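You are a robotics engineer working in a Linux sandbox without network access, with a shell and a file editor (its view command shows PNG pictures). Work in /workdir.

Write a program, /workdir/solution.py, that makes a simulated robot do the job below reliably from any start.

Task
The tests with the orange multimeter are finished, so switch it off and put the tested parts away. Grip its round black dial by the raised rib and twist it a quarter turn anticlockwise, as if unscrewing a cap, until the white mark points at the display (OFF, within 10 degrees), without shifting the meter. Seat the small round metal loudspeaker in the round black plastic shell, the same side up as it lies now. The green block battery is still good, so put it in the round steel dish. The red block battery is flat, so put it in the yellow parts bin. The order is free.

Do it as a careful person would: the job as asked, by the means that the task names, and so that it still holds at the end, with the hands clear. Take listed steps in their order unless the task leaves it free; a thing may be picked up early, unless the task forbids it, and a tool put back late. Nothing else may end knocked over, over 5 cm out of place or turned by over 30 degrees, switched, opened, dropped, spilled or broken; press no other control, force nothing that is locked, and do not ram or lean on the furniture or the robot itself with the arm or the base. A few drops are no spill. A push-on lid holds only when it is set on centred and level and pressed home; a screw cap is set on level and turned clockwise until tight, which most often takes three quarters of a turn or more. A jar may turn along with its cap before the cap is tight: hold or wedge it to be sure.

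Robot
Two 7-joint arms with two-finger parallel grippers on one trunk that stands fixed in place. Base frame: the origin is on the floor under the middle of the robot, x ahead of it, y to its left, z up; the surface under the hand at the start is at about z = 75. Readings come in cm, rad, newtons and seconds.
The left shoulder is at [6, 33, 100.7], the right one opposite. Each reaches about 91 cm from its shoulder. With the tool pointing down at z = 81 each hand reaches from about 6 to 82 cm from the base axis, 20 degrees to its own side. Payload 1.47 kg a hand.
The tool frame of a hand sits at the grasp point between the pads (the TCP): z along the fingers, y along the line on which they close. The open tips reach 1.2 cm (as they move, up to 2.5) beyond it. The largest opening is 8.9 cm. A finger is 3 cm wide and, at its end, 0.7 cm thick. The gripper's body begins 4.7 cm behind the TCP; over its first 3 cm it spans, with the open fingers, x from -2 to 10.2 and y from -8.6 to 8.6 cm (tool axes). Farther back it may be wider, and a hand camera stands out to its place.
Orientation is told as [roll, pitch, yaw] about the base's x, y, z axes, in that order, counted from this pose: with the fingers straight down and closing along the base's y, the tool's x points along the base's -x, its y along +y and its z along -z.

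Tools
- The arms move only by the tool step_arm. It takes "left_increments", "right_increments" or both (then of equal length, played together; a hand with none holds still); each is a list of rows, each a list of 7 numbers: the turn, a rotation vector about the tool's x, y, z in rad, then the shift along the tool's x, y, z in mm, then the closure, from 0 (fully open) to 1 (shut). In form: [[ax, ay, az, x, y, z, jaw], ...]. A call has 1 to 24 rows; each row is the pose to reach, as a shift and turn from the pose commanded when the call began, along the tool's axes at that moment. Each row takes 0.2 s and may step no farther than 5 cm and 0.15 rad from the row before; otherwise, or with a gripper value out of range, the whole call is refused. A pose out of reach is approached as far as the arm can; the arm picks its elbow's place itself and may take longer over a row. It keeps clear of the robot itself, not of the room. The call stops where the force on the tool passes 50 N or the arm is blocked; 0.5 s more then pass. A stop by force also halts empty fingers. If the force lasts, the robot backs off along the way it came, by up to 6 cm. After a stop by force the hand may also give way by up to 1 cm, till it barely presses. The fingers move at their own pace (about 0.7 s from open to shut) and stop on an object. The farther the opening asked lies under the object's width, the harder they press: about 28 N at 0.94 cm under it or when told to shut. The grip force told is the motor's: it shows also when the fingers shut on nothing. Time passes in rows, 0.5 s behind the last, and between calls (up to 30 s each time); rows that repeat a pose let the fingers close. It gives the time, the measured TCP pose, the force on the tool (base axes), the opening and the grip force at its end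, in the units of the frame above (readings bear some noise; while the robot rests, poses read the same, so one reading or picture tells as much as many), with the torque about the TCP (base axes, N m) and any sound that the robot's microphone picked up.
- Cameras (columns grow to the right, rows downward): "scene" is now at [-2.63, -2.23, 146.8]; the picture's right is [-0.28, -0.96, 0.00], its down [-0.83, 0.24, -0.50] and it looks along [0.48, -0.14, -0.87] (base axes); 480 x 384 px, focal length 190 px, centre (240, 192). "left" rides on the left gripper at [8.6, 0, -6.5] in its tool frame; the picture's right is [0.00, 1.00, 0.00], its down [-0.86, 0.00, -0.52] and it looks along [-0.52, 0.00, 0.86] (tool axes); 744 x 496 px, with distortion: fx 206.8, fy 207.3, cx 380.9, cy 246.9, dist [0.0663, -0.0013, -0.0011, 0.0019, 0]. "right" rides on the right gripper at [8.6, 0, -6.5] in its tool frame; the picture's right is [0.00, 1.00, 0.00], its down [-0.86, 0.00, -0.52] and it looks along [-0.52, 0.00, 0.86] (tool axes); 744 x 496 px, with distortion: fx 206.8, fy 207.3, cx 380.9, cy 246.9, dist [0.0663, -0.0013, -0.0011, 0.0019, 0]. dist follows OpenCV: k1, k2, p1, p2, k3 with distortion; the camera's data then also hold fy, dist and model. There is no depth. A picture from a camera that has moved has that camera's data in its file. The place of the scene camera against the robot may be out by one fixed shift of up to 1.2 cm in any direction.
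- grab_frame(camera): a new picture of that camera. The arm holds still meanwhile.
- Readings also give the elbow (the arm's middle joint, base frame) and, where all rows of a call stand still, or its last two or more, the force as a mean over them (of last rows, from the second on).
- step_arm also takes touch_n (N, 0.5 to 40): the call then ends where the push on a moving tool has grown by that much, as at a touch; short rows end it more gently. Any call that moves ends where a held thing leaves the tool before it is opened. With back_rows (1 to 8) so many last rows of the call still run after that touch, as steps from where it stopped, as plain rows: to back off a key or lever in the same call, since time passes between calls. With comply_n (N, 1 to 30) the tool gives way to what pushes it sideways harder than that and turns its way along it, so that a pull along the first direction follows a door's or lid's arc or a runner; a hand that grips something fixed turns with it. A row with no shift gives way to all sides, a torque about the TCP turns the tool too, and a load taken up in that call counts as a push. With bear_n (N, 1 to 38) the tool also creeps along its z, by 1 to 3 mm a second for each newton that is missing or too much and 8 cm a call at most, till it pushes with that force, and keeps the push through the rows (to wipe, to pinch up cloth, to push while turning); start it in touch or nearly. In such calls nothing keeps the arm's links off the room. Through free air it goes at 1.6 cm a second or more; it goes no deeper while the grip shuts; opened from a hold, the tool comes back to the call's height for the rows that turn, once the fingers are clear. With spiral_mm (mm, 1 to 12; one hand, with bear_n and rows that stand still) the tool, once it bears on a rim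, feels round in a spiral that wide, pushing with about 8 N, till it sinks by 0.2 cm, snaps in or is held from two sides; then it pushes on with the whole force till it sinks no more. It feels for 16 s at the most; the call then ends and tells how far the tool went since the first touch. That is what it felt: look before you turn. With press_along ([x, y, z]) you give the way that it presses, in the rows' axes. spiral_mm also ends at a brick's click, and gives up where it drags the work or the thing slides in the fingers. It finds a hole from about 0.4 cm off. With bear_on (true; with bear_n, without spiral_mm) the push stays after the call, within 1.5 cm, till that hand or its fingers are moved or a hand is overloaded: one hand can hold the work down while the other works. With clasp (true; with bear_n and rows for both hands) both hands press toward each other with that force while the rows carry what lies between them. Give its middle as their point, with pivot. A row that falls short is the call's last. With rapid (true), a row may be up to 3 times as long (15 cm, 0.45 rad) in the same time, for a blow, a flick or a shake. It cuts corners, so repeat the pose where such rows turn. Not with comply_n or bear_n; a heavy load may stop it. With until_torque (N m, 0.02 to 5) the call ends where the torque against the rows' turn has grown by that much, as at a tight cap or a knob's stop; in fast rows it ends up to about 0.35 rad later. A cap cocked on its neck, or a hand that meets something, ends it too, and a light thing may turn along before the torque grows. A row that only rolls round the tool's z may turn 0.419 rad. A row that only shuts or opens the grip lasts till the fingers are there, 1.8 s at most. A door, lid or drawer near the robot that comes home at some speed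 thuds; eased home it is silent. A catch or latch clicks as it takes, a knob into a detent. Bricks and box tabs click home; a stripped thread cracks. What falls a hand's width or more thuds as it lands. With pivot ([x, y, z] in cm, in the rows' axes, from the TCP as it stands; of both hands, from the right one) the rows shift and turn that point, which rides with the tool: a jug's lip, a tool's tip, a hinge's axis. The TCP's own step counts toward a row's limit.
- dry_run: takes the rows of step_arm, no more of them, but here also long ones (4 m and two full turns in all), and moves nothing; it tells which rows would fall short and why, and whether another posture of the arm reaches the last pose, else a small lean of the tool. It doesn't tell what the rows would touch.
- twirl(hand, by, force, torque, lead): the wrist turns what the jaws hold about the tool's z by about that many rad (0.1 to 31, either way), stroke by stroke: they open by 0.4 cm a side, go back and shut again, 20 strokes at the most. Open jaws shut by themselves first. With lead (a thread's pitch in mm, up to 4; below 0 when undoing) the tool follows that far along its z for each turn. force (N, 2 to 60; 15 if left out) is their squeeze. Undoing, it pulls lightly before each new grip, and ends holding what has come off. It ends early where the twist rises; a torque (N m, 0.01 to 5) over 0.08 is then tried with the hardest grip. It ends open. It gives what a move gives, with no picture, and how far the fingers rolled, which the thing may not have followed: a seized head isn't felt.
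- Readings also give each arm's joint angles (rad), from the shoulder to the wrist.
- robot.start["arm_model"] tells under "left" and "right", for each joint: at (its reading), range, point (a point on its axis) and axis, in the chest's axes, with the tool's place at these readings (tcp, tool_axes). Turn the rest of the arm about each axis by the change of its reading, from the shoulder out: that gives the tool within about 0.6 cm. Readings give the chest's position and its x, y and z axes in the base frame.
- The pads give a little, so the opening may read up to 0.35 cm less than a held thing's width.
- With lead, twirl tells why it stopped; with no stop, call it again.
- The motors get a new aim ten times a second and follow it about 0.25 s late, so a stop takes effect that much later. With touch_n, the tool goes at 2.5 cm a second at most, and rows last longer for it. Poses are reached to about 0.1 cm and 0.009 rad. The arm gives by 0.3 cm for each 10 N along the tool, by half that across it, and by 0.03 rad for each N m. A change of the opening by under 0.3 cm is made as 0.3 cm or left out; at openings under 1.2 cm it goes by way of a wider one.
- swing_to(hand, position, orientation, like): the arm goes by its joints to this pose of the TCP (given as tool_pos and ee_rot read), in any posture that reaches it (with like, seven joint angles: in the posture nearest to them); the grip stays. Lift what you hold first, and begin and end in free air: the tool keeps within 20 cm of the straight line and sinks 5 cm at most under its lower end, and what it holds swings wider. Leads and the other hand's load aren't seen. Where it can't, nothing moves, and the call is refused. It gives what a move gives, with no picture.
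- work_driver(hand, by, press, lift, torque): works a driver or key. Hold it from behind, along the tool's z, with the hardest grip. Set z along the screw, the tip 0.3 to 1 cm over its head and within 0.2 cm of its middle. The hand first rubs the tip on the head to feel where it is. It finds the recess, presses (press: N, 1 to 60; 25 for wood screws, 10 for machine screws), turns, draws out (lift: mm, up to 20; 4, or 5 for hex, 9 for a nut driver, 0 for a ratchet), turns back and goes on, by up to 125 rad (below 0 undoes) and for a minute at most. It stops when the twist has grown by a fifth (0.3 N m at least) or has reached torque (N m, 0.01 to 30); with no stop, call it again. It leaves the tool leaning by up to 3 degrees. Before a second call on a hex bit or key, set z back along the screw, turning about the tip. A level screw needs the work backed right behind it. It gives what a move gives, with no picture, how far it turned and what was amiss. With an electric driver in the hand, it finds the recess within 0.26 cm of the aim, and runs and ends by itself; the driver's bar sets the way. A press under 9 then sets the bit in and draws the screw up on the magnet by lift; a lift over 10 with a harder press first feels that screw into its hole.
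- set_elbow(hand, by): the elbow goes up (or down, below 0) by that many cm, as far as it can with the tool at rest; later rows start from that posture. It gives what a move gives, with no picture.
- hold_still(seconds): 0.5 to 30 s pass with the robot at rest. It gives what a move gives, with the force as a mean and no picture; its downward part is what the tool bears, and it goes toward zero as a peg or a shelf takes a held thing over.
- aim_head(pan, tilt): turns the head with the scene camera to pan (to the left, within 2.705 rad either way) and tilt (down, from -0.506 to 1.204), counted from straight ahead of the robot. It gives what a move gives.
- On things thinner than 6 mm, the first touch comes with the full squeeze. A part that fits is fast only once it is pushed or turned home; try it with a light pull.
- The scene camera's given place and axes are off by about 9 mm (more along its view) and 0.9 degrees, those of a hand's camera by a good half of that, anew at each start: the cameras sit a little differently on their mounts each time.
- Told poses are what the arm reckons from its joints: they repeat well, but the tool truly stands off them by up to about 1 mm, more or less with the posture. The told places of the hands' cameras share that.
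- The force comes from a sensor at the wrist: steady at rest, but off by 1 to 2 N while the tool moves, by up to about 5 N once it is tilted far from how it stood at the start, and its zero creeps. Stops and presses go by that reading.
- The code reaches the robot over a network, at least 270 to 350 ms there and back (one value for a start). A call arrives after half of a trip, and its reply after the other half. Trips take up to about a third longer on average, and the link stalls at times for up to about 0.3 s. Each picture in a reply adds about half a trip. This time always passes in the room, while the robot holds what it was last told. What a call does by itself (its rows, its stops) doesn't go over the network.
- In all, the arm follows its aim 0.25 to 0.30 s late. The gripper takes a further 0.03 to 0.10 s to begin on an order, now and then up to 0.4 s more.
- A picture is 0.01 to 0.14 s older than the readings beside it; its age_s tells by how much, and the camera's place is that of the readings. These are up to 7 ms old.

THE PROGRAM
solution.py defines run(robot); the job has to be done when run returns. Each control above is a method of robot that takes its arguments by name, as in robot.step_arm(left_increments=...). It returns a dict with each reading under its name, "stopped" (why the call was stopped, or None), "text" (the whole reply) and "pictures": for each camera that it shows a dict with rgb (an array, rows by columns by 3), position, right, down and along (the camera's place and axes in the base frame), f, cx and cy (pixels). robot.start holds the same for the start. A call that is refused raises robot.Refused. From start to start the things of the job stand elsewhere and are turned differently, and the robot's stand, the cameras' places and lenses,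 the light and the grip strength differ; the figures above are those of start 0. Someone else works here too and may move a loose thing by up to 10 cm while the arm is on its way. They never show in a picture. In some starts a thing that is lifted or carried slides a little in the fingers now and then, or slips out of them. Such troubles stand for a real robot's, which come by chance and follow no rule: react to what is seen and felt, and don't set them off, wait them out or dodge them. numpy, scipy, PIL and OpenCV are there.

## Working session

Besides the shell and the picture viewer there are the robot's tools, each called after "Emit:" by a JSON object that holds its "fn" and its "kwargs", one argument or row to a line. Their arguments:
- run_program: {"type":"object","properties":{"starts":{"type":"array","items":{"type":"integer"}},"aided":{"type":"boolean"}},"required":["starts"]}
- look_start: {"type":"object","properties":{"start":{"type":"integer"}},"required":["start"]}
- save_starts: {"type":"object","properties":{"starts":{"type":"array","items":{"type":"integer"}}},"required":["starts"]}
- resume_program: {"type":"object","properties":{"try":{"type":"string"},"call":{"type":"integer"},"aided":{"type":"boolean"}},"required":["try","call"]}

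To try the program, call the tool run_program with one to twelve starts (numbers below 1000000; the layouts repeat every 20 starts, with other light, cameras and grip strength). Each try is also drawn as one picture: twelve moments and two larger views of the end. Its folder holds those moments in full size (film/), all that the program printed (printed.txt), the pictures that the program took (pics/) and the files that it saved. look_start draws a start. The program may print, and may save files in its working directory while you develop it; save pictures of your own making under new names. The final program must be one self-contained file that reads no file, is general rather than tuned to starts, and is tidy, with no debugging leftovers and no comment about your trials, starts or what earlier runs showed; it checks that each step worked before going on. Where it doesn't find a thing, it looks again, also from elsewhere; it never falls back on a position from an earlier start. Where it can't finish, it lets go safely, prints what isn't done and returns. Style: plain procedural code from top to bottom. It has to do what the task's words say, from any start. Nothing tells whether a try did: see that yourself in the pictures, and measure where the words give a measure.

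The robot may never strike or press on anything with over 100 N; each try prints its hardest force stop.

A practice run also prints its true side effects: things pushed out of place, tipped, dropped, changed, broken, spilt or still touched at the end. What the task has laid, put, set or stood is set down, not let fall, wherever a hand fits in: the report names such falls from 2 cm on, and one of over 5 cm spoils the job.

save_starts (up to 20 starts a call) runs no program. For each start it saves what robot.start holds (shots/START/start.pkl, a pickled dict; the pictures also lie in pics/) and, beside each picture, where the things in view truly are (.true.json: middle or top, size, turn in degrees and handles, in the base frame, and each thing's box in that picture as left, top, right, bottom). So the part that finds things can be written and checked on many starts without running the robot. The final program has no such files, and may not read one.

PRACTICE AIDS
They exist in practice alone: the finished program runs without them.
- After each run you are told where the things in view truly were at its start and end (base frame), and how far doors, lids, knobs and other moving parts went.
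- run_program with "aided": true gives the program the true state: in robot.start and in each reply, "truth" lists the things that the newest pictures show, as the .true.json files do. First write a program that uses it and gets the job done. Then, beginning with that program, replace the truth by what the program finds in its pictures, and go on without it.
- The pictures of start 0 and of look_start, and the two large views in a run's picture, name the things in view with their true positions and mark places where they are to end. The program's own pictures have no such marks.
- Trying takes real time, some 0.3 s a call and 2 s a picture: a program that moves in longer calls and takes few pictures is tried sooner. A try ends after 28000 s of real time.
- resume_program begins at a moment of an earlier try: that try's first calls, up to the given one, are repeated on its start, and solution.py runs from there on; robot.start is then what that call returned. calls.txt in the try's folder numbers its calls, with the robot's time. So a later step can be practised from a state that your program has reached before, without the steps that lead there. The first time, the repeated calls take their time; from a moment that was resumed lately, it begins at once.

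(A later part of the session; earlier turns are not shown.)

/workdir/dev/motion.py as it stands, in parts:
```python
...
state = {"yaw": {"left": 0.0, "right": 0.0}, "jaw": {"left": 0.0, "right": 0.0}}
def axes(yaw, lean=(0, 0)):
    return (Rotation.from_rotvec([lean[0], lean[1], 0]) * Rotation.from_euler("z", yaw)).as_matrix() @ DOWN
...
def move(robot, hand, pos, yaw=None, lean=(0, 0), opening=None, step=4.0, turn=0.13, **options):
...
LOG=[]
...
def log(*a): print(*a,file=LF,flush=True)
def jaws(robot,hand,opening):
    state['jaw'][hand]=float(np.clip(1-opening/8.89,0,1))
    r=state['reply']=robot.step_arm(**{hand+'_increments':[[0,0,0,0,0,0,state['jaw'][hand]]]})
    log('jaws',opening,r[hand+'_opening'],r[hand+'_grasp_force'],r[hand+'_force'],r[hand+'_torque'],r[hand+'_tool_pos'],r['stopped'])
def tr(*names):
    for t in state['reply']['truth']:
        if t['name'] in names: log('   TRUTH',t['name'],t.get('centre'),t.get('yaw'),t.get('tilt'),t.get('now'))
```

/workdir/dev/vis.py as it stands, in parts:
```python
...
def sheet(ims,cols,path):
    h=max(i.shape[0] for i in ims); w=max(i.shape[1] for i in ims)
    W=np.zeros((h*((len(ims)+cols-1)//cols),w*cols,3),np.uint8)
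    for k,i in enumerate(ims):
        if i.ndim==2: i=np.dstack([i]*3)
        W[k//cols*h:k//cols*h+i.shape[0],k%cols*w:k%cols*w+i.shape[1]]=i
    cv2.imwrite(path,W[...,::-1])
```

```bash
cd /workdir; cat $(ls -d runs/*_start0 | tail -1)/log.txt | sed 's/ j7.*//' | grep -v '^right_\|^chest\|elbow' | cut -c1-190
```

```text
move left [34.5 30.  90. ] 2.22 err [-0.05  0.02 -0.02] -0.004  t 4.3 F [-0.4, 0.3, 0.2] T [-0.04, -0.05, 0.0] op 2.15 0.1
move left [34.5 30.  82. ] 2.22 err [0.05 0.07 0.01] 0.005  t 5.5 F [0.0, 0.4, 0.4] T [-0.04, 0.01, 0.0] op 2.15 0.0
move left [34.5 30.  80. ] 2.22 err [ 0.   -0.02  0.87] 0.003 ST 10 (left ; the commanded pose now lie t 8.3 F [-0.1, 0.3, 0.5] T [-0.03, 0.0, 0.01] op 2.15 0.1
move left [34.5  30.   80.97] 2.22 err [-0.01 -0.01  0.  ] -0.005  t 9.3 F [0.1, 0.3, 0.3] T [-0.03, 0.02, 0.0] op 2.15 0.1
jaws 0 0.94 27.8 [1.0, -0.1, 0.2] [-0.04, 0.12, 0.01] [34.49, 29.99, 80.97] None
   TRUTH multimeter dial [34.5, 30.0, 78.4] None None 90.0
   TRUTH multimeter [35.4, 30.7, 77.0] -53.0 0 None
t: 16.4
left_tool_pos: [34.5, 29.99, 80.97]
left_ee_rot: [0.0, -0.002, -2.448]
left_force: [-6.7, 0.6, 14.0]
left_mean force: [-7.18, 0.65, 14.77]
left_torque: [0.0, 0.18, -0.05]
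left_opening: 0.9
left_grasp_force: 27.8
left_joint angles: [-0.232, -0.332, 0.382, 2.876, 0.223, 0.586, 0.639]
  2.222, 0.284, 1.192, 2.548]
left joints allow a turn about the tool's z of: [4.712, -2.967]
head pan, tilt: [-0.286, 1.049]
   TRUTH multimeter dial [34.5, 30.0, 78.4] None None -2.9
   TRUTH multimeter [35.5, 30.7, 77.0] -53.0 0 None
jaws 2.0 1.95 0.1 [0.2, 0.3, -0.1] [-0.03, 0.04, 0.0] [34.47, 30.0, 80.96] None
   TRUTH multimeter dial [34.5, 30.0, 78.4] None None 0.2
   TRUTH multimeter [35.4, 30.7, 77.0] -51.0 0 None
move left [34.5  30.   86.97] 3.84 err [-0.04 -0.05 -0.54] -0.002  t 19.7 F [0.0, 0.4, -0.5] T [-0.05, 0.01, 0.0] op 1.95 0.1
   TRUTH multimeter dial [34.5, 30.0, 78.4] None None 0.2
   TRUTH multimeter [35.4, 30.7, 77.0] -51.0 0 None
move left [ 36.  32. 100.] 3.83 err [0.04 0.06 0.07] 0.002  t 21.8 F [0.2, 0.0, -0.3] T [0.02, 0.03, 0.0] op 1.95 0.0
move right [ 59.4 -18.2  95. ] 1.34 err [-0.02  0.01 -0.11] -0.002  t 24.8 F [0.1, 0.0, -0.3] T [0.01, 0.0, 0.0] op 3.59 0.1
move right [ 59.4 -18.2  79.5] 1.34 err [0.   0.16 0.13] 0.007  t 26.4 F [0.3, 0.4, 0.7] T [-0.03, 0.03, 0.0] op 3.59 0.1
move right [ 59.4  -18.2   78.25] 1.34 err [ 0.   -0.15 -0.03] -0.005  t 28.2 F [0.0, 0.0, 0.1] T [-0.01, 0.0, 0.01] op 3.59 0.0
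move right [ 59.4  -18.2   78.25] 1.34 err [ 0.06  0.01 -0.05] -0.005  t 29.2 F [-0.2, 0.1, 0.1] T [0.0, -0.03, -0.01] op 3.59 0.1
jaws 0 2.69 27.6 [0.0, 0.0, 0.2] [0.01, 0.02, 0.0] [59.46, -18.17, 78.19] None
   TRUTH spare loudspeaker [59.5, -18.2, 76.0] -13.0 0 None
move right [ 59.4  -18.2   82.25] 1.34 err [-0.01  0.01  0.08] 0.003  t 32.3 F [-0.2, 0.1, -0.3] T [-0.01, -0.04, 0.01] op 2.69 27.6
move right [51.   -4.   80.75] 1.34 err [-0.02  0.06  0.03] 0.003  t 34.2 F [0.1, 0.1, 0.0] T [0.0, 0.01, -0.01] op 2.69 27.7
move right [51.   -4.   80.75] 1.34 err [-0.04  0.03  0.  ] -0.005  t 35.2 F [0.2, 0.0, -0.3] T [-0.01, 0.02, -0.01] op 2.69 27.8
move right [51.   -4.   77.75] 1.34 err [ 0.01 -0.02  1.36] -0.005 ST 13 (right ; the commanded pose now li t 38.7 F [0.2, 0.0, 0.3] T [0.02, 0.02, -0.01] op 2.69 28.2
   TRUTH spare loudspeaker [51.1, -4.1, 76.9] -13.0 0 None
   TRUTH round speaker shell [51.0, -4.0, 75.8] -90.0 0 None
8 [51.13, -3.93, 79.11] [-0.2, -0.1, 8.0] None []
   TRUTH spare loudspeaker [51.2, -3.9, 76.9] -13.0 0 None
   TRUTH round speaker shell [51.1, -3.9, 75.8] -90.0 0 None
20 [51.23, -3.83, 79.1] [-3.3, -2.9, 18.9] None []
   TRUTH spare loudspeaker [51.3, -3.8, 76.8] -13.0 0 None
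   TRUTH round speaker shell [51.2, -3.8, 75.8] -90.0 0 None
35 [51.29, -3.73, 79.0] [-6.3, -6.4, 34.1] None []
   TRUTH spare loudspeaker [51.4, -3.8, 76.8] -13.0 0 None
   TRUTH round speaker shell [51.3, -3.8, 75.8] -89.0 0 None
jaws 3.6 3.63 0.0 [0.1, -0.2, 0.1] [0.03, 0.02, 0.0] [51.3, -3.74, 78.99] None
move right [51.   -4.   85.75] 1.35 err [-0.26 -0.26 -1.93] -0.007  t 49.1 F [0.0, 0.2, -0.3] T [-0.03, 0.0, 0.0] op 3.63 0.1
   TRUTH spare loudspeaker [51.4, -3.8, 76.8] -13.0 0 None
   TRUTH round speaker shell [51.3, -3.8, 75.8] -89.0 0 None
move right [51.   -4.   95.75] 1.34 err [-0.02 -0.05 -0.06] 0.002  t 50.5 F [-0.1, -0.1, -0.3] T [0.01, -0.02, 0.0] op 3.63 0.1
move right [ 42.6 -22.   95. ] 3.67 err [ 0.06  0.   -0.01] -0.002  t 55.0 F [0.0, 0.0, 0.1] T [-0.02, 0.0, -0.01] op 6.04 0.1
[[-0.47  0.87 -0.17]
 [ 0.81  0.5   0.3 ]
 [ 0.34  0.   -0.94]]
move right [ 45.7  -32.46  92.71] 5.24 err [ 0.    0.03 -0.01] 0.008  t 58.4 F [0.2, 0.3, 0.2] T [-0.05, 0.03, 0.01] op 6.04 0.1
move right [ 43.99 -29.5   83.31] 5.24 err [ 1.14 -1.83  5.9 ] 0.004 ST 5 (right ; the commanded pose now lie t 61.1 F [0.1, 0.0, 0.5] T [-0.01, 0.03, 0.01] op 6.04 0.0
move right [ 42.96 -27.72  77.67] 5.24 err [ 2.17 -3.61 11.51] -0.001 ST 2 (right ; the commanded pose now lie t 62.8 F [0.1, -0.1, 0.2] T [0.0, 0.01, 0.0] op 6.04 0.0
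jaws 0 1.09 27.7 [1.1, 0.9, 16.5] [-0.01, 0.15, 0.34] [45.27, -31.29, 90.07] None
   TRUTH red nine volt battery [42.6, -27.1, 75.8] 30.0 0 None
   TRUTH parts bin [46.8, -39.6, 81.3] -105.0 0 None
move right [ 42.96 -27.72  78.67] 5.24 err [ 2.59 -3.17 11.64] 0.007 ST 2 (right hand): the force on the tool t 65.8 F [-0.4, -0.6, 7.2] T [-0.07, 0.01, 0.01] op 0.0 21.7
move right [ 45.96 -18.72  78.67] 5.24 err [-0.32 -4.16  3.6 ] 0.002 ST 4 (right hand): the held thing left t t 67.2 F [0.0, 0.5, -0.3] T [-0.03, 0.01, 0.01] op 0.0 21.2
move right [ 45.96 -18.72  76.67] 5.24 err [-0.11 -1.53  2.08] 0.001  t 72.4 F [0.2, 0.1, -0.1] T [-0.01, 0.03, 0.01] op 0.0 21.4
move right [ 45.96 -18.72  76.67] 5.24 err [-0.11 -0.82  1.16] 0.001 ST 8 (right ; the commanded pose now lie t 74.8 F [-0.2, 0.2, 0.5] T [0.01, -0.01, -0.01] op 0.0 20.8
jaws 6 5.97 0.0 [0.1, -0.1, 0.2] [0.01, 0.01, 0.02] [45.85, -19.54, 77.78] None
   TRUTH red nine volt battery [42.6, -27.1, 75.8] 30.0 0 None
   TRUTH parts bin [46.8, -35.0, 83.3] -97.0 78 None
move right [ 45.96 -18.72  85.67] 5.24 err [0.   0.01 0.06] -0.001  t 77.7 F [0.0, -0.1, 0.0] T [0.02, 0.01, -0.01] op 5.97 0.1
move right [ 42.6 -27.1  93.9] 3.67 err [ 0.07 -0.07 -0.06] 0.002  t 81.5 F [0.1, 0.7, 0.0] T [-0.02, 0.05, 0.0] op 3.74 0.1
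move right [ 42.6 -27.1  77.9] 3.67 err [ 0.08 -0.03 12.3 ] 0.003 ST 9 (right ; the commanded pose now lie t 84.2 F [0.0, 0.4, 1.0] T [-0.04, 0.02, 0.0] op 3.74 0.0
jaws 0 0.0 22.9 [-0.2, 0.0, -0.1] [0.01, -0.03, 0.0] [42.66, -27.18, 90.19] None
move right [ 42.6 -27.1  93.9] 3.67 err [-0.03  0.03 -0.01] -0.005  t 86.6 F [0.5, 0.2, 0.3] T [0.0, 0.06, 0.0] op 0.0 22.3
move right [ 50. -39.  94.] 3.14 err [0.06 0.02 0.03] 0.005  t 88.2 F [-0.1, 0.7, 0.6] T [-0.08, -0.01, 0.0] op 0.0 23.2
move right [ 46. -39.  94.] 3.15 err [-0.01  0.   -0.03] -0.004  t 89.9 F [-0.3, 0.1, -0.2] T [0.0, -0.02, 0.01] op 0.0 22.6
move right [ 46. -39.  77.] 3.14 err [ 0.05 -0.03 15.4 ] 0.001 ST 5 (right ; the commanded pose now lie t 91.7 F [0.0, -0.3, 0.8] T [-0.01, -0.01, 0.0] op 0.0 23.2
   TRUTH red nine volt battery [42.6, -27.1, 75.8] 30.0 0 None
   TRUTH parts bin [49.3, -45.0, 82.3] -102.0 89 None
jaws 3.2 3.16 0.0 [0.3, -0.9, 1.9] [-0.02, -0.02, -0.02] [46.06, -39.06, 92.45] None
   TRUTH red nine volt battery [42.6, -27.1, 75.8] 30.0 0 None
   TRUTH parts bin [49.1, -43.7, 82.3] -104.0 89 None
move right [ 46. -39.  94.] 3.14 err [-0.04  0.02 -0.01] 0.002  t 94.5 F [0.2, 0.4, -0.2] T [-0.05, 0.02, 0.01] op 3.2 0.0
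   TRUTH red nine volt battery [42.6, -27.1, 75.8] 30.0 0 None
   TRUTH parts bin [49.1, -43.7, 82.3] -104.0 89 None
```

```bash
cd /workdir; cat dev/motion.py > solution.py; cat >> solution.py <<'E'
def run(robot):
    state['reply']=robot.start
    A=lambda *a:np.array(a,float)
    move(robot,'left',A(36,32,100),1.0)
    h='right'; y=np.radians(-13+180-90)
    move(robot,h,A(59.4,-18.2,95),y,opening=3.8)
    for z in 78.95,78.7,78.5,78.3:
        move(robot,h,A(59.4,-18.2,z),y,step=2); move(robot,h,A(59.4,-18.2,z),y); jaws(robot,h,0); tr('spare loudspeaker'); jaws(robot,h,3.8)
    move(robot,h,A(59.4,-18.2,81),y); move(robot,h,A(59.4,-18.2,81),y+np.pi/2)
    move(robot,h,A(59.4,-18.2,77.5),step=.15,touch_n=2); tr('spare loudspeaker')
    move(robot,h,A(59.4,-18.2,95))
    t=[t for t in robot.start['truth'] if t['name'].startswith('green')][0]
    y=np.radians(57); lean=A(0,0)
    for cand in A(0,-.35),A(0,.35):
        if axes(y,cand)[0,2]>0: lean=cand
    y=np.radians(57-90+360-360); lean=np.radians(20)*A(-np.sin(y),np.cos(y))
    if axes(y,lean)[0,2]<0: lean=-lean
    log(axes(y,lean).round(2))
    move(robot,h,A(40,-25,95),1.0,opening=2.6)
    for yy in 0.0,np.pi:
        c=A(48,-39,94)-2.6*axes(yy)[:,0]
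        move(robot,h,c,yy); move(robot,h,c,yy)
        if not move(robot,h,c-[0,0,15.5],yy,step=.5,touch_n=2):
            jaws(robot,h,3.3); tr('parts bin')
            move(robot,h,c-[0,-1.5,15.5],yy,step=.1,touch_n=1); tr('parts bin')
            move(robot,h,c-[0,0,15.5],yy); jaws(robot,h,2.6)
        move(robot,h,c,yy,step=1); tr('parts bin')
    pickle.dump(LOG,open('log.pkl','wb'))
E
```

```text
(no output)
```

Emit:
{"fn": "run_program", "kwargs": {
  "starts": [0],
  "aided": true
}}

```text
start 0: the program ran to its end; ended at 87 s after 42 calls; force stops 0; side effects: none; picture: runs/007_start0/film.png
truly, at the start (base frame, cm): multimeter dial middle [34.5, 30.0, 78.4], turned to 90.0 degrees (shut 0.0, open 90.0); spare loudspeaker middle [59.4, -18.2, 75.9], turned -13.0 degrees; round speaker shell middle [51.0, -4.0, 75.8], turned -90.0 degrees; green nine volt battery middle [31.7, -38.8, 75.8], turned 57.0 degrees; screw dish top [34.0, -12.7, 76.4], turned 10.0 degrees; red nine volt battery middle [42.6, -27.1, 75.8], turned 30.0 degrees; scrap box top [48.0, -39.0, 75.4], turned -90.0 degrees; parts bin middle [48.0, -39.0, 81.2], turned -90.0 degrees; red probe middle [43.5, 4.5, 75.7], turned 8.0 degrees; black probe middle [45.0, 8.0, 75.7], turned 8.0 degrees; small motor middle [47.7, 14.6, 76.0], turned -122.0 degrees; cut mains lead middle [45.0, 15.2, 75.4]; charging plug middle [59.2, 9.0, 75.3], turned 10.0 degrees; red test lead middle [31.2, 9.4, 75.7]; black test lead middle [32.3, 14.3, 75.9]; glue gun cord middle [51.8, 21.2, 75.7]
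truly, at the end (base frame, cm): multimeter dial middle [34.5, 30.0, 78.4], turned to 90.0 degrees (shut 0.0, open 90.0); spare loudspeaker middle [59.4, -18.2, 75.9], turned -13.0 degrees; round speaker shell middle [51.0, -4.0, 75.8], turned -90.0 degrees; green nine volt battery middle [31.7, -38.8, 75.8], turned 57.0 degrees; screw dish top [34.0, -12.7, 76.4], turned 10.0 degrees; red nine volt battery middle [42.6, -27.1, 75.8], turned 30.0 degrees; scrap box top [48.0, -38.8, 75.4], turned -90.0 degrees; parts bin middle [48.0, -38.8, 81.3], turned -90.0 degrees; meter hold button middle [39.6, 30.0, 78.3], slid to -0.0 (shut 0.0, open 0.2); black lead plug middle [30.0, 24.9, 79.0], turned -53.0 degrees; red lead plug middle [31.1, 23.5, 79.0], turned -53.0 degrees; multimeter middle [35.5, 30.7, 77.0], turned -53.0 degrees; power jack middle [38.1, 22.7, 75.4], turned -110.0 degrees; charging port board middle [42.7, 24.5, 75.2], turned -108.0 degrees; roll of clear tape middle [35.0, 19.2, 75.9], turned -90.0 degrees; speaker key middle [51.0, 48.4, 80.4], slid to -0.0 (shut 0.0, open 0.2)
truly, parts that move: multimeter dial turns from 0 (shut) to 90 (open) degrees: 90 at the start, 90 to 90 on the way, 90 at the end; meter hold button slides from 0 (shut) to 2 (open) mm: -0 at the start, -0 to -0 on the way, -0 at the end; speaker key slides from 0 (shut) to 2 (open) mm: -0 at the start, -0 to -0 on the way, -0 at the end; small spray bottle trigger turns from 0 (shut) to 20 (open) degrees: -0 at the start, -0 to -0 on the way, -0 at the end
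```

```bash
cd /workdir; cat $(ls -d runs/*_start0 | tail -1)/log.txt | sed 's/ T \[.*//' | grep 'jaws\|TRUTH\|ST\|-39' | cut -c1-150
```

```text
jaws 0 2.69 28.5 [0.3, 0.0, 0.2] [-0.01, 0.04, 0.0] [59.4, -18.29, 78.89] None
   TRUTH spare loudspeaker [59.5, -18.2, 76.0] -13.0 0 None
jaws 3.8 3.74 0.2 [0.2, 0.2, 0.0] [-0.02, 0.03, 0.01] [59.39, -18.29, 78.89] None
jaws 0 2.69 27.6 [0.0, 0.2, 0.3] [-0.02, 0.0, 0.0] [59.42, -18.2, 78.68] None
   TRUTH spare loudspeaker [59.5, -18.2, 76.0] -13.0 0 None
jaws 3.8 3.74 0.1 [0.0, 0.1, 0.2] [-0.01, 0.01, 0.0] [59.42, -18.2, 78.68] None
jaws 0 2.69 27.7 [0.0, -0.1, 0.3] [0.01, -0.02, 0.0] [59.42, -18.21, 78.47] None
   TRUTH spare loudspeaker [59.5, -18.2, 76.0] -13.0 0 None
jaws 3.8 3.74 0.0 [0.1, 0.0, 0.0] [-0.01, 0.01, 0.0] [59.41, -18.21, 78.47] None
jaws 0 2.69 28.1 [0.3, 0.0, 1.5] [-0.05, -0.01, 0.0] [59.42, -18.19, 78.37] None
   TRUTH spare loudspeaker [59.5, -18.2, 76.0] -13.0 0 None
jaws 3.8 3.74 0.0 [-0.1, 0.0, -0.2] [0.0, 0.0, -0.02] [59.41, -18.18, 78.34] None
move right [ 59.4 -18.2  77.5] 2.92 err [ 0.02 -0.04  0.93] -0.004 ST 20 (right ; the commanded pose now li t 34.3 F [0.1, -0.1, 0.5]
   TRUTH spare loudspeaker [59.4, -18.2, 75.9] -13.0 0 None
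move right [ 50.6 -39.   94. ] 0.0 err [ 0.06  0.06 -0.04] -0.002  t 42.5 F [0.1, 0.0, -0.2]
move right [ 50.6 -39.   94. ] 0.0 err [ 0.01 -0.05 -0.04] 0.0  t 43.5 F [0.1, 0.1, -0.1]
move right [ 50.6 -39.   78.5] 0.0 err [-0.06  0.    4.51] -0.002  t 48.7 F [0.1, 0.2, 0.1]
move right [ 50.6 -39.   78.5] 0.0 err [-0.01  0.05 -0.06] 0.0  t 51.5 F [0.0, 0.1, 0.1]
jaws 3.3 3.24 0.1 [0.1, 0.1, 0.1] [-0.01, 0.01, 0.01] [50.61, -38.95, 78.48] None
   TRUTH parts bin [48.0, -39.0, 81.2] -90.0 0 None
move right [ 50.6 -37.5  78.5] 0.0 err [ 0.04 -1.    0.  ] 0.0 ST 6 (right ; the commanded pose now lie t 54.8 F [0.1, 0.0, 0.0]
   TRUTH parts bin [48.0, -39.0, 81.3] -90.0 0 None
move right [ 50.6 -39.   78.5] 0.0 err [-0.03 -0.06 -0.01] 0.0  t 55.9 F [0.0, 0.2, 0.1]
jaws 2.6 2.57 0.1 [0.1, 0.2, 0.1] [-0.03, 0.01, 0.0] [50.57, -39.04, 78.48] None
move right [ 50.6 -39.   94. ] 0.0 err [0.   0.02 0.06] 0.002  t 61.1 F [0.2, 0.2, 0.2]
   TRUTH parts bin [48.0, -39.0, 81.3] -90.0 0 None
move right [ 45.4 -39.   94. ] 3.14 err [ 0.6   0.02 -0.06] -0.372  t 66.3 F [0.1, 0.3, -0.1]
move right [ 45.4 -39.   94. ] 3.14 err [-0.02 -0.09  0.  ] -0.004  t 67.8 F [0.0, 0.1, 0.0]
move right [ 45.4 -39.   94. ] 3.14 err [ 0.02 -0.01 -0.02] -0.006  t 68.8 F [0.2, 0.1, 0.0]
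move right [ 45.4 -39.   78.5] 3.14 err [-0.01  0.    4.55] -0.0  t 74.1 F [0.0, -0.1, 0.0]
move right [ 45.4 -39.   78.5] 3.14 err [-0.01  0.02 -0.03] -0.001  t 76.9 F [0.2, 0.0, 0.2]
jaws 3.3 3.24 0.2 [0.2, 0.0, 0.2] [0.0, 0.03, 0.0] [45.37, -38.96, 78.45] None
   TRUTH parts bin [48.0, -39.0, 81.3] -90.0 0 None
move right [ 45.4 -37.5  78.5] 3.14 err [-0.02 -0.96 -0.06] -0.001 ST 8 (right ; the commanded pose now lie t 80.5 F [0.0, 0.0, -0.1]
   TRUTH parts bin [48.0, -38.8, 81.3] -90.0 0 None
move right [ 45.4 -39.   78.5] 3.14 err [-0.01 -0.07  0.01] -0.001  t 81.5 F [0.1, 0.0, -0.2]
jaws 2.6 2.57 0.2 [0.0, 0.3, -0.1] [-0.04, 0.01, 0.02] [45.4, -39.04, 78.52] None
move right [ 45.4 -39.   94. ] 3.14 err [-0.13  0.1   0.07] 0.002  t 86.7 F [0.0, 0.0, -0.2]
   TRUTH parts bin [48.0, -38.8, 81.3] -90.0 0 None
```

```bash
cd /workdir/dev; cat > p1_head.py <<'E'
"""Switches the multimeter off and puts the loudspeaker and the two block batteries away.

The left hand turns the dial and the right hand moves the parts. Each hand first
calibrates its own camera against the bench. Lengths are in cm and angles in rad.
"""
import itertools

import cv2
import numpy as np
from scipy import ndimage, optimize
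from scipy.spatial.transform import Rotation

# The bench and the things on it. Heights count from the bench top.
TABLE = 75.0
TRAVEL = TABLE + 19.0                     # TCP height at which a loaded hand clears the bin
BATTERY_SIZES = np.array([[4.6, 2.6, 1.7], [4.6, 1.7, 2.6]])   # lying flat, lying on its edge
BIN_SIZE = np.array([23.5, 15.0, 12.5])
BIN_WALL = 0.45
FLOOR = 0.4                               # of the bin and of the dish
DISH_RADIUS, DISH_FLOOR_RADIUS, DISH_HEIGHT = 7.35, 5.3, 4.2
SHELL_RADIUS, SHELL_HEIGHT, SHELL_SEAT = 3.36, 1.6, 0.9
SPEAKER_RADIUS, SPEAKER_RIM, SPEAKER_HEIGHT = 2.83, 0.2, 1.9
MAGNET_WIDTH = 2.7
TICKS_RADIUS, METER_FACE, DIAL_DISC, RIB_TOP, RIB_WIDTH = 2.6, 3.1, 3.4, 3.9, 0.9
DISPLAY_DISTANCE = 7.6                    # from the middle of the dial
BOTTLE_RADIUS, BOTTLE_HEIGHT = 5.5, 24.0

# The gripper.
FULL_OPENING = 8.89
POINTING_DOWN = np.diag([-1.0, 1.0, -1.0])

state = {}


class Trouble(Exception):
    """A step did not work and has to be begun afresh."""


def unit(angle):
    return np.stack([np.cos(angle), np.sin(angle)], -1)


def wrapped(angle):
    return (angle + np.pi) % (2 * np.pi) - np.pi


def at_height(xy, height):
    return np.array([xy[0], xy[1], TABLE + height])


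# ---------------------------------------------------------------- the hand's shape

def fingertip(opening):
    """How far the fingertips reach beyond the TCP."""
    return np.interp(opening, [2.6, 3.5, 4.4, 5.3, 7.1, 8.9], [2.5, 2.45, 2.36, 2.24, 1.84, 1.23])


def prism(*sections):
    """Corners of a convex solid from its cross sections (z, x from, x to, y from, y to)."""
    return np.array([[x, y, s[0]] for s in sections for x in s[1:3] for y in s[3:5]], float)


def finger_solids(opening):
    inner, tip = opening / 2, fingertip(opening)
    knuckle = np.interp(opening, [0, 2.6, 4.4, 8.9], [5.1, 6.35, 7.1, 8.6])
    level = -np.interp(opening, [0, 2.6, 4.4, 8.9], [4.3, 4.6, 5.1, 7.0])
    finger = prism((tip, -1.55, 1.55, inner, inner + 0.7), (tip - 0.8, -1.55, 1.55, inner, inner + 1.4),
                   (tip - 4.2, -1.55, 1.55, inner, inner + 1.4))
    link = prism((tip - 4.2, -1.4, 1.4, inner, inner + 1.4), (level, -1.1, 1.1, 1.5, knuckle), (-8.5, -1.1, 1.1, 1.5, 5.0))
    return [solid * [1, side, 1] for solid in (finger, link) for side in (1, -1)]


def hand_points(opening):
    """Points all over the gripper, its camera and the wrist, in the tool frame."""
    body = prism((-4.3, -2.4, 2.4, -5.0, 5.0), (-14.5, -3.5, 3.5, -4.5, 4.5), (-21.0, -4.5, 4.5, -5.2, 5.2))
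    back_box = prism((-7.7, -5.6, -3.0, -1.9, 1.9), (-12.1, -5.6, -3.0, -1.9, 1.9))
    camera = prism((-6.3, 8.2, 10.0, -1.6, 1.6), (-8.6, 7.3, 10.8, -1.6, 1.6), (-12.5, 3.0, 6.0, -1.0, 1.0))
    solids = finger_solids(opening) + [body, back_box, camera]
    return np.concatenate([np.linspace(a, b, 4) for solid in solids for a, b in itertools.combinations(solid, 2)])


E
cat > p2_cam.py <<'E'
# ---------------------------------------------------------------- pictures

def mounted(view, mount):
    """Place and axes (columns right, down, along) of a view's camera, corrected by its mounting error."""
    return view["told_at"] + view["told_axes"] @ mount[:3], view["told_axes"] @ Rotation.from_rotvec(mount[3:]).as_matrix()


def project(view, points):
    x, y, z = np.moveaxis((points - view["at"]) @ view["axes"], -1, 0)
    x, y = x / np.maximum(z, 1e-3), y / np.maximum(z, 1e-3)
    k1, k2, p1, p2, k3 = view["dist"]
    r2 = np.minimum(x * x + y * y, 9.0)
    gain = 1 + r2 * (k1 + r2 * (k2 + r2 * k3))
    u = x * gain + 2 * p1 * x * y + p2 * (r2 + 2 * x * x)
    v = y * gain + 2 * p2 * x * y + p1 * (r2 + 2 * y * y)
    return np.clip(np.stack([view["cx"] + view["f"] * u, view["cy"] + view["fy"] * v], -1), -3000, 3000)


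def sample(view, points, *layers):
    """What the view's layers show at a two-dimensional array of points in the room."""
    pixels = project(view, points).astype(np.float32)
    return [cv2.remap(view[layer], pixels, None, cv2.INTER_LINEAR) for layer in layers]


def plane(centre, height, half, cell):
    steps = np.arange(-round(half / cell), round(half / cell) + 1) * cell
    x, y = np.meshgrid(centre[0] + steps, centre[1] + steps, indexing="ij")
    return np.stack([x, y, np.full_like(x, TABLE + height)], -1)


def make_view(picture, tool_at, tool_axes, opening, mount):
    """A picture with its camera, the mask of where it sees the bench well, and its colour layers."""
    view = {key: picture[key] for key in ("f", "fy", "cx", "cy", "dist")}
    view["told_at"] = np.array(picture["position"], float)
    view["told_axes"] = np.stack([picture["right"], picture["down"], picture["along"]], 1)
    view["at"], view["axes"] = mounted(view, mount)
    rgb = picture["rgb"].astype(np.float32)
    hidden = np.ones(rgb.shape[:2], np.uint8)
    hidden[1:int(0.75 * len(hidden)), 1:-1] = 0
    fingers = np.zeros_like(hidden)
    for solid in finger_solids(opening):
        corners = project(view, tool_at + solid @ tool_axes.T).astype(np.int32)
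        cv2.fillConvexPoly(fingers, cv2.convexHull(corners), 1)
    margin = 7 if mount.any() else 41
    view["clear"] = 1 - np.float32(hidden | cv2.dilate(fingers, np.ones((margin, margin), np.uint8)))
    view["rgb"] = cv2.GaussianBlur(rgb, (0, 0), 0.6)
    bench, clear = sample(view, plane(view["at"] + 8 * view["axes"][:, 2], 0, 25, 0.5), "rgb", "clear")
    bench = bench[clear > 0.99]
    white = np.median(bench[bench.min(1) >= np.percentile(bench.min(1), 65)], 0)
    red, green, blue = np.moveaxis(view["rgb"] / white, -1, 0)
    top = np.maximum(np.maximum(red, green), blue) + 0.08
    view["light"] = np.log((red + green + blue) / 3 + 0.1)
    view["yellow"] = (np.minimum(red, green) - blue) / top
    view["red"] = (red - np.maximum(green, blue) - np.maximum(green - blue, 0)) / top
    view["green"] = (green - red - 2 * np.maximum(blue - green, 0)) / top
    return view


def peak_offset(before, peak, after):
    return 0.5 * (before - after) / np.minimum(before - 2 * peak + after, -1e-9)


def match_views(views, centre, reach):
    """Small marks seen in two views each, as rows of (view, view, ray, ray) with the rays in camera axes."""
    cell, patch = 0.1, 9
    search = round(reach / cell) + patch
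    grid = plane(centre, 0, 35, cell)
    tops, seen = [], []
    for view in views:
        light, clear = sample(view, grid, "light", "clear")
        steep = np.linalg.norm(grid - view["at"], axis=-1) < 1.55 * (view["at"][2] - TABLE)
        tops.append(cv2.GaussianBlur(light, (0, 0), 0.8))
        seen.append(ndimage.minimum_filter((clear > 0.99) & steep, 2 * patch + 5, mode="constant"))
    matches = []
    for a, b in itertools.combinations(range(len(views)), 2):
        both = np.pad(np.uint8(seen[a] & seen[b])[search:-search, search:-search], search)
        corners = cv2.goodFeaturesToTrack(tops[a], 250, 0.001, 7, mask=both, blockSize=7)
        for j, i in [] if corners is None else corners.reshape(-1, 2).astype(int):
            score = cv2.matchTemplate(tops[b][i - search:i + search + 1, j - search:j + search + 1],
                                      tops[a][i - patch:i + patch + 1, j - patch:j + patch + 1], cv2.TM_CCOEFF_NORMED)
            m, n = np.unravel_index(score.argmax(), score.shape)
            best = score[m, n]
            if best < 0.85 or min(m, n) == 0 or max(m, n) == len(score) - 1:
                continue
            shift = np.array([m + peak_offset(*score[m - 1:m + 2, n]), n + peak_offset(*score[m, n - 1:n + 2])])
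            score[max(m - 3, 0):m + 4, max(n - 3, 0):n + 4] = 0
            if 1 - score.max() > 1.8 * (1 - best):
                there = grid[i, j] + cell * np.append(shift - (search - patch), 0)
                matches.append([a, b, *((grid[i, j] - views[a]["at"]) @ views[a]["axes"]),
                                *((there - views[b]["at"]) @ views[b]["axes"])])
    return np.array(matches).reshape(-1, 8)


def crossings(views, matches, mount):
    """By how much the two rays of each match miss each other, and at what height."""
    at, axes = map(np.array, zip(*[mounted(view, mount) for view in views]))
    a, b = matches[:, :2].astype(int).T
    ray_a = np.einsum("nij,nj->ni", axes[a], matches[:, 2:5])
    ray_b = np.einsum("nij,nj->ni", axes[b], matches[:, 5:])
    normal = np.cross(ray_a, ray_b)
    size = np.linalg.norm(normal, axis=1) + 1e-9
    depth = np.sum(np.cross(at[b] - at[a], ray_b) * normal, 1) / size ** 2
    return np.sum((at[b] - at[a]) * normal, 1) / size, at[a, 2] + depth * ray_a[:, 2] - TABLE


def calibrate(views, centre):
    """The mounting error of a hand camera that took these views with the tool upright, or None.

    Matched rays must meet, which fixes all but the height; most marks lie on the bench, which fixes that.
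    """
    up = views[0]["told_axes"][2]
    sideways = np.linalg.svd(up[None])[2][1:]
    spread = np.array([1.0, 1.0, 0.02, 0.02, 0.02])
    fit, rise = np.zeros(5), 0.0

    def mount(values):
        return np.append(values[:2] @ sideways + rise * up, values[2:])

    for reach, scales in (3.0, (0.3, 0.1)), (2.0, (0.1, 0.05)):
        matches = match_views(views, centre, reach)
        if len(matches) < 60:
            return None
        for scale in scales:
            fit = optimize.least_squares(lambda v: np.append(crossings(views, matches, mount(v))[0] / scale, v / spread),
                                         fit, loss="cauchy", x_scale=spread).x
        miss, height = crossings(views, matches, mount(fit))
        good = np.abs(miss) < 0.1
        levels = np.arange(-1.6, 1.6, 0.01)
        rise -= levels[np.exp(-0.5 * ((height[good, None] - levels) / 0.08) ** 2).sum(0).argmax()]
        for view in views:
            view["at"], view["axes"] = mounted(view, mount(fit))
    return mount(fit) if good.sum() >= 60 and good.mean() > 0.5 else None


E
cat > load.py <<'E'
import pickle, json, numpy as np, cv2, os, sys, types
T=json.load(open('/workdir/dev/truth.json'))
def build(parts=None):
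    import glob
    src=''.join(open(p).read() for p in sorted(glob.glob('/workdir/dev/p[0-9]_*.py')))
    open('/workdir/dev/sol.py','w').write(src)
    import importlib, sol; importlib.reload(sol); return sol
S=build()
def views(run,s):
    L=pickle.load(open(f'/workdir/runs/{run}_start{s}/log.pkl','rb'))
    cache=f'/workdir/runs/{run}_start{s}/mount.pkl'
    if os.path.exists(cache): M=pickle.load(open(cache,'rb'))
    else:
        M={}
        for c,ce in [('left',[38,22]),('right',[47,-20])]:
            V=[S.make_view(d['pic'],*d['tool'],8.89,np.zeros(6)) for d in L if d['cam']==c and d['tag']=='survey']
            M[c]=S.calibrate(V,ce); print(s,c,M[c].round(3))
        pickle.dump(M,open(cache,'wb'))
    out=[]
    for d in L:
        v=S.make_view(d['pic'],*d['tool'],d.get('opening',8.89),M[d['cam']]); v['tag']=d['tag']; v['cam']=d['cam']; out.append(v)
    return out
E
cat > t4.py <<'E'
from load import *; import vis
ims=[]
for s in range(4):
    V=views('004',s); v=V[7+(s==1)]
    g=S.plane([47,-27],1,32,.2)
    rgb,y,r,gr,c=S.sample(v,g,'rgb','yellow','red','green','clear')
    ims.append((rgb*(.5+.5*c[...,None])).astype(np.uint8))
    for f in y,r,gr: ims.append(cv2.applyColorMap(np.uint8(np.clip(np.floor(f*10)/10/.6,0,1)*255),cv2.COLORMAP_JET)[...,::-1])
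vis.sheet(ims,4,'a.png')
E
python3 t4.py
```

```text
0 left [ 0.769  0.176 -0.372  0.005  0.009 -0.005]
0 right [-0.388  0.146 -0.144  0.     0.003  0.001]
1 left [ 0.472 -0.235  0.359 -0.009 -0.007 -0.008]
1 right [ 0.024 -0.193  0.199 -0.001 -0.002  0.002]
2 left [-0.219  0.376 -0.24  -0.002 -0.001 -0.001]
2 right [-0.012  0.198 -0.033  0.008  0.002 -0.001]
3 left [-0.402 -0.355  0.264  0.004  0.002  0.003]
3 right [-0.119 -0.106 -0.883 -0.003  0.008 -0.001]
```

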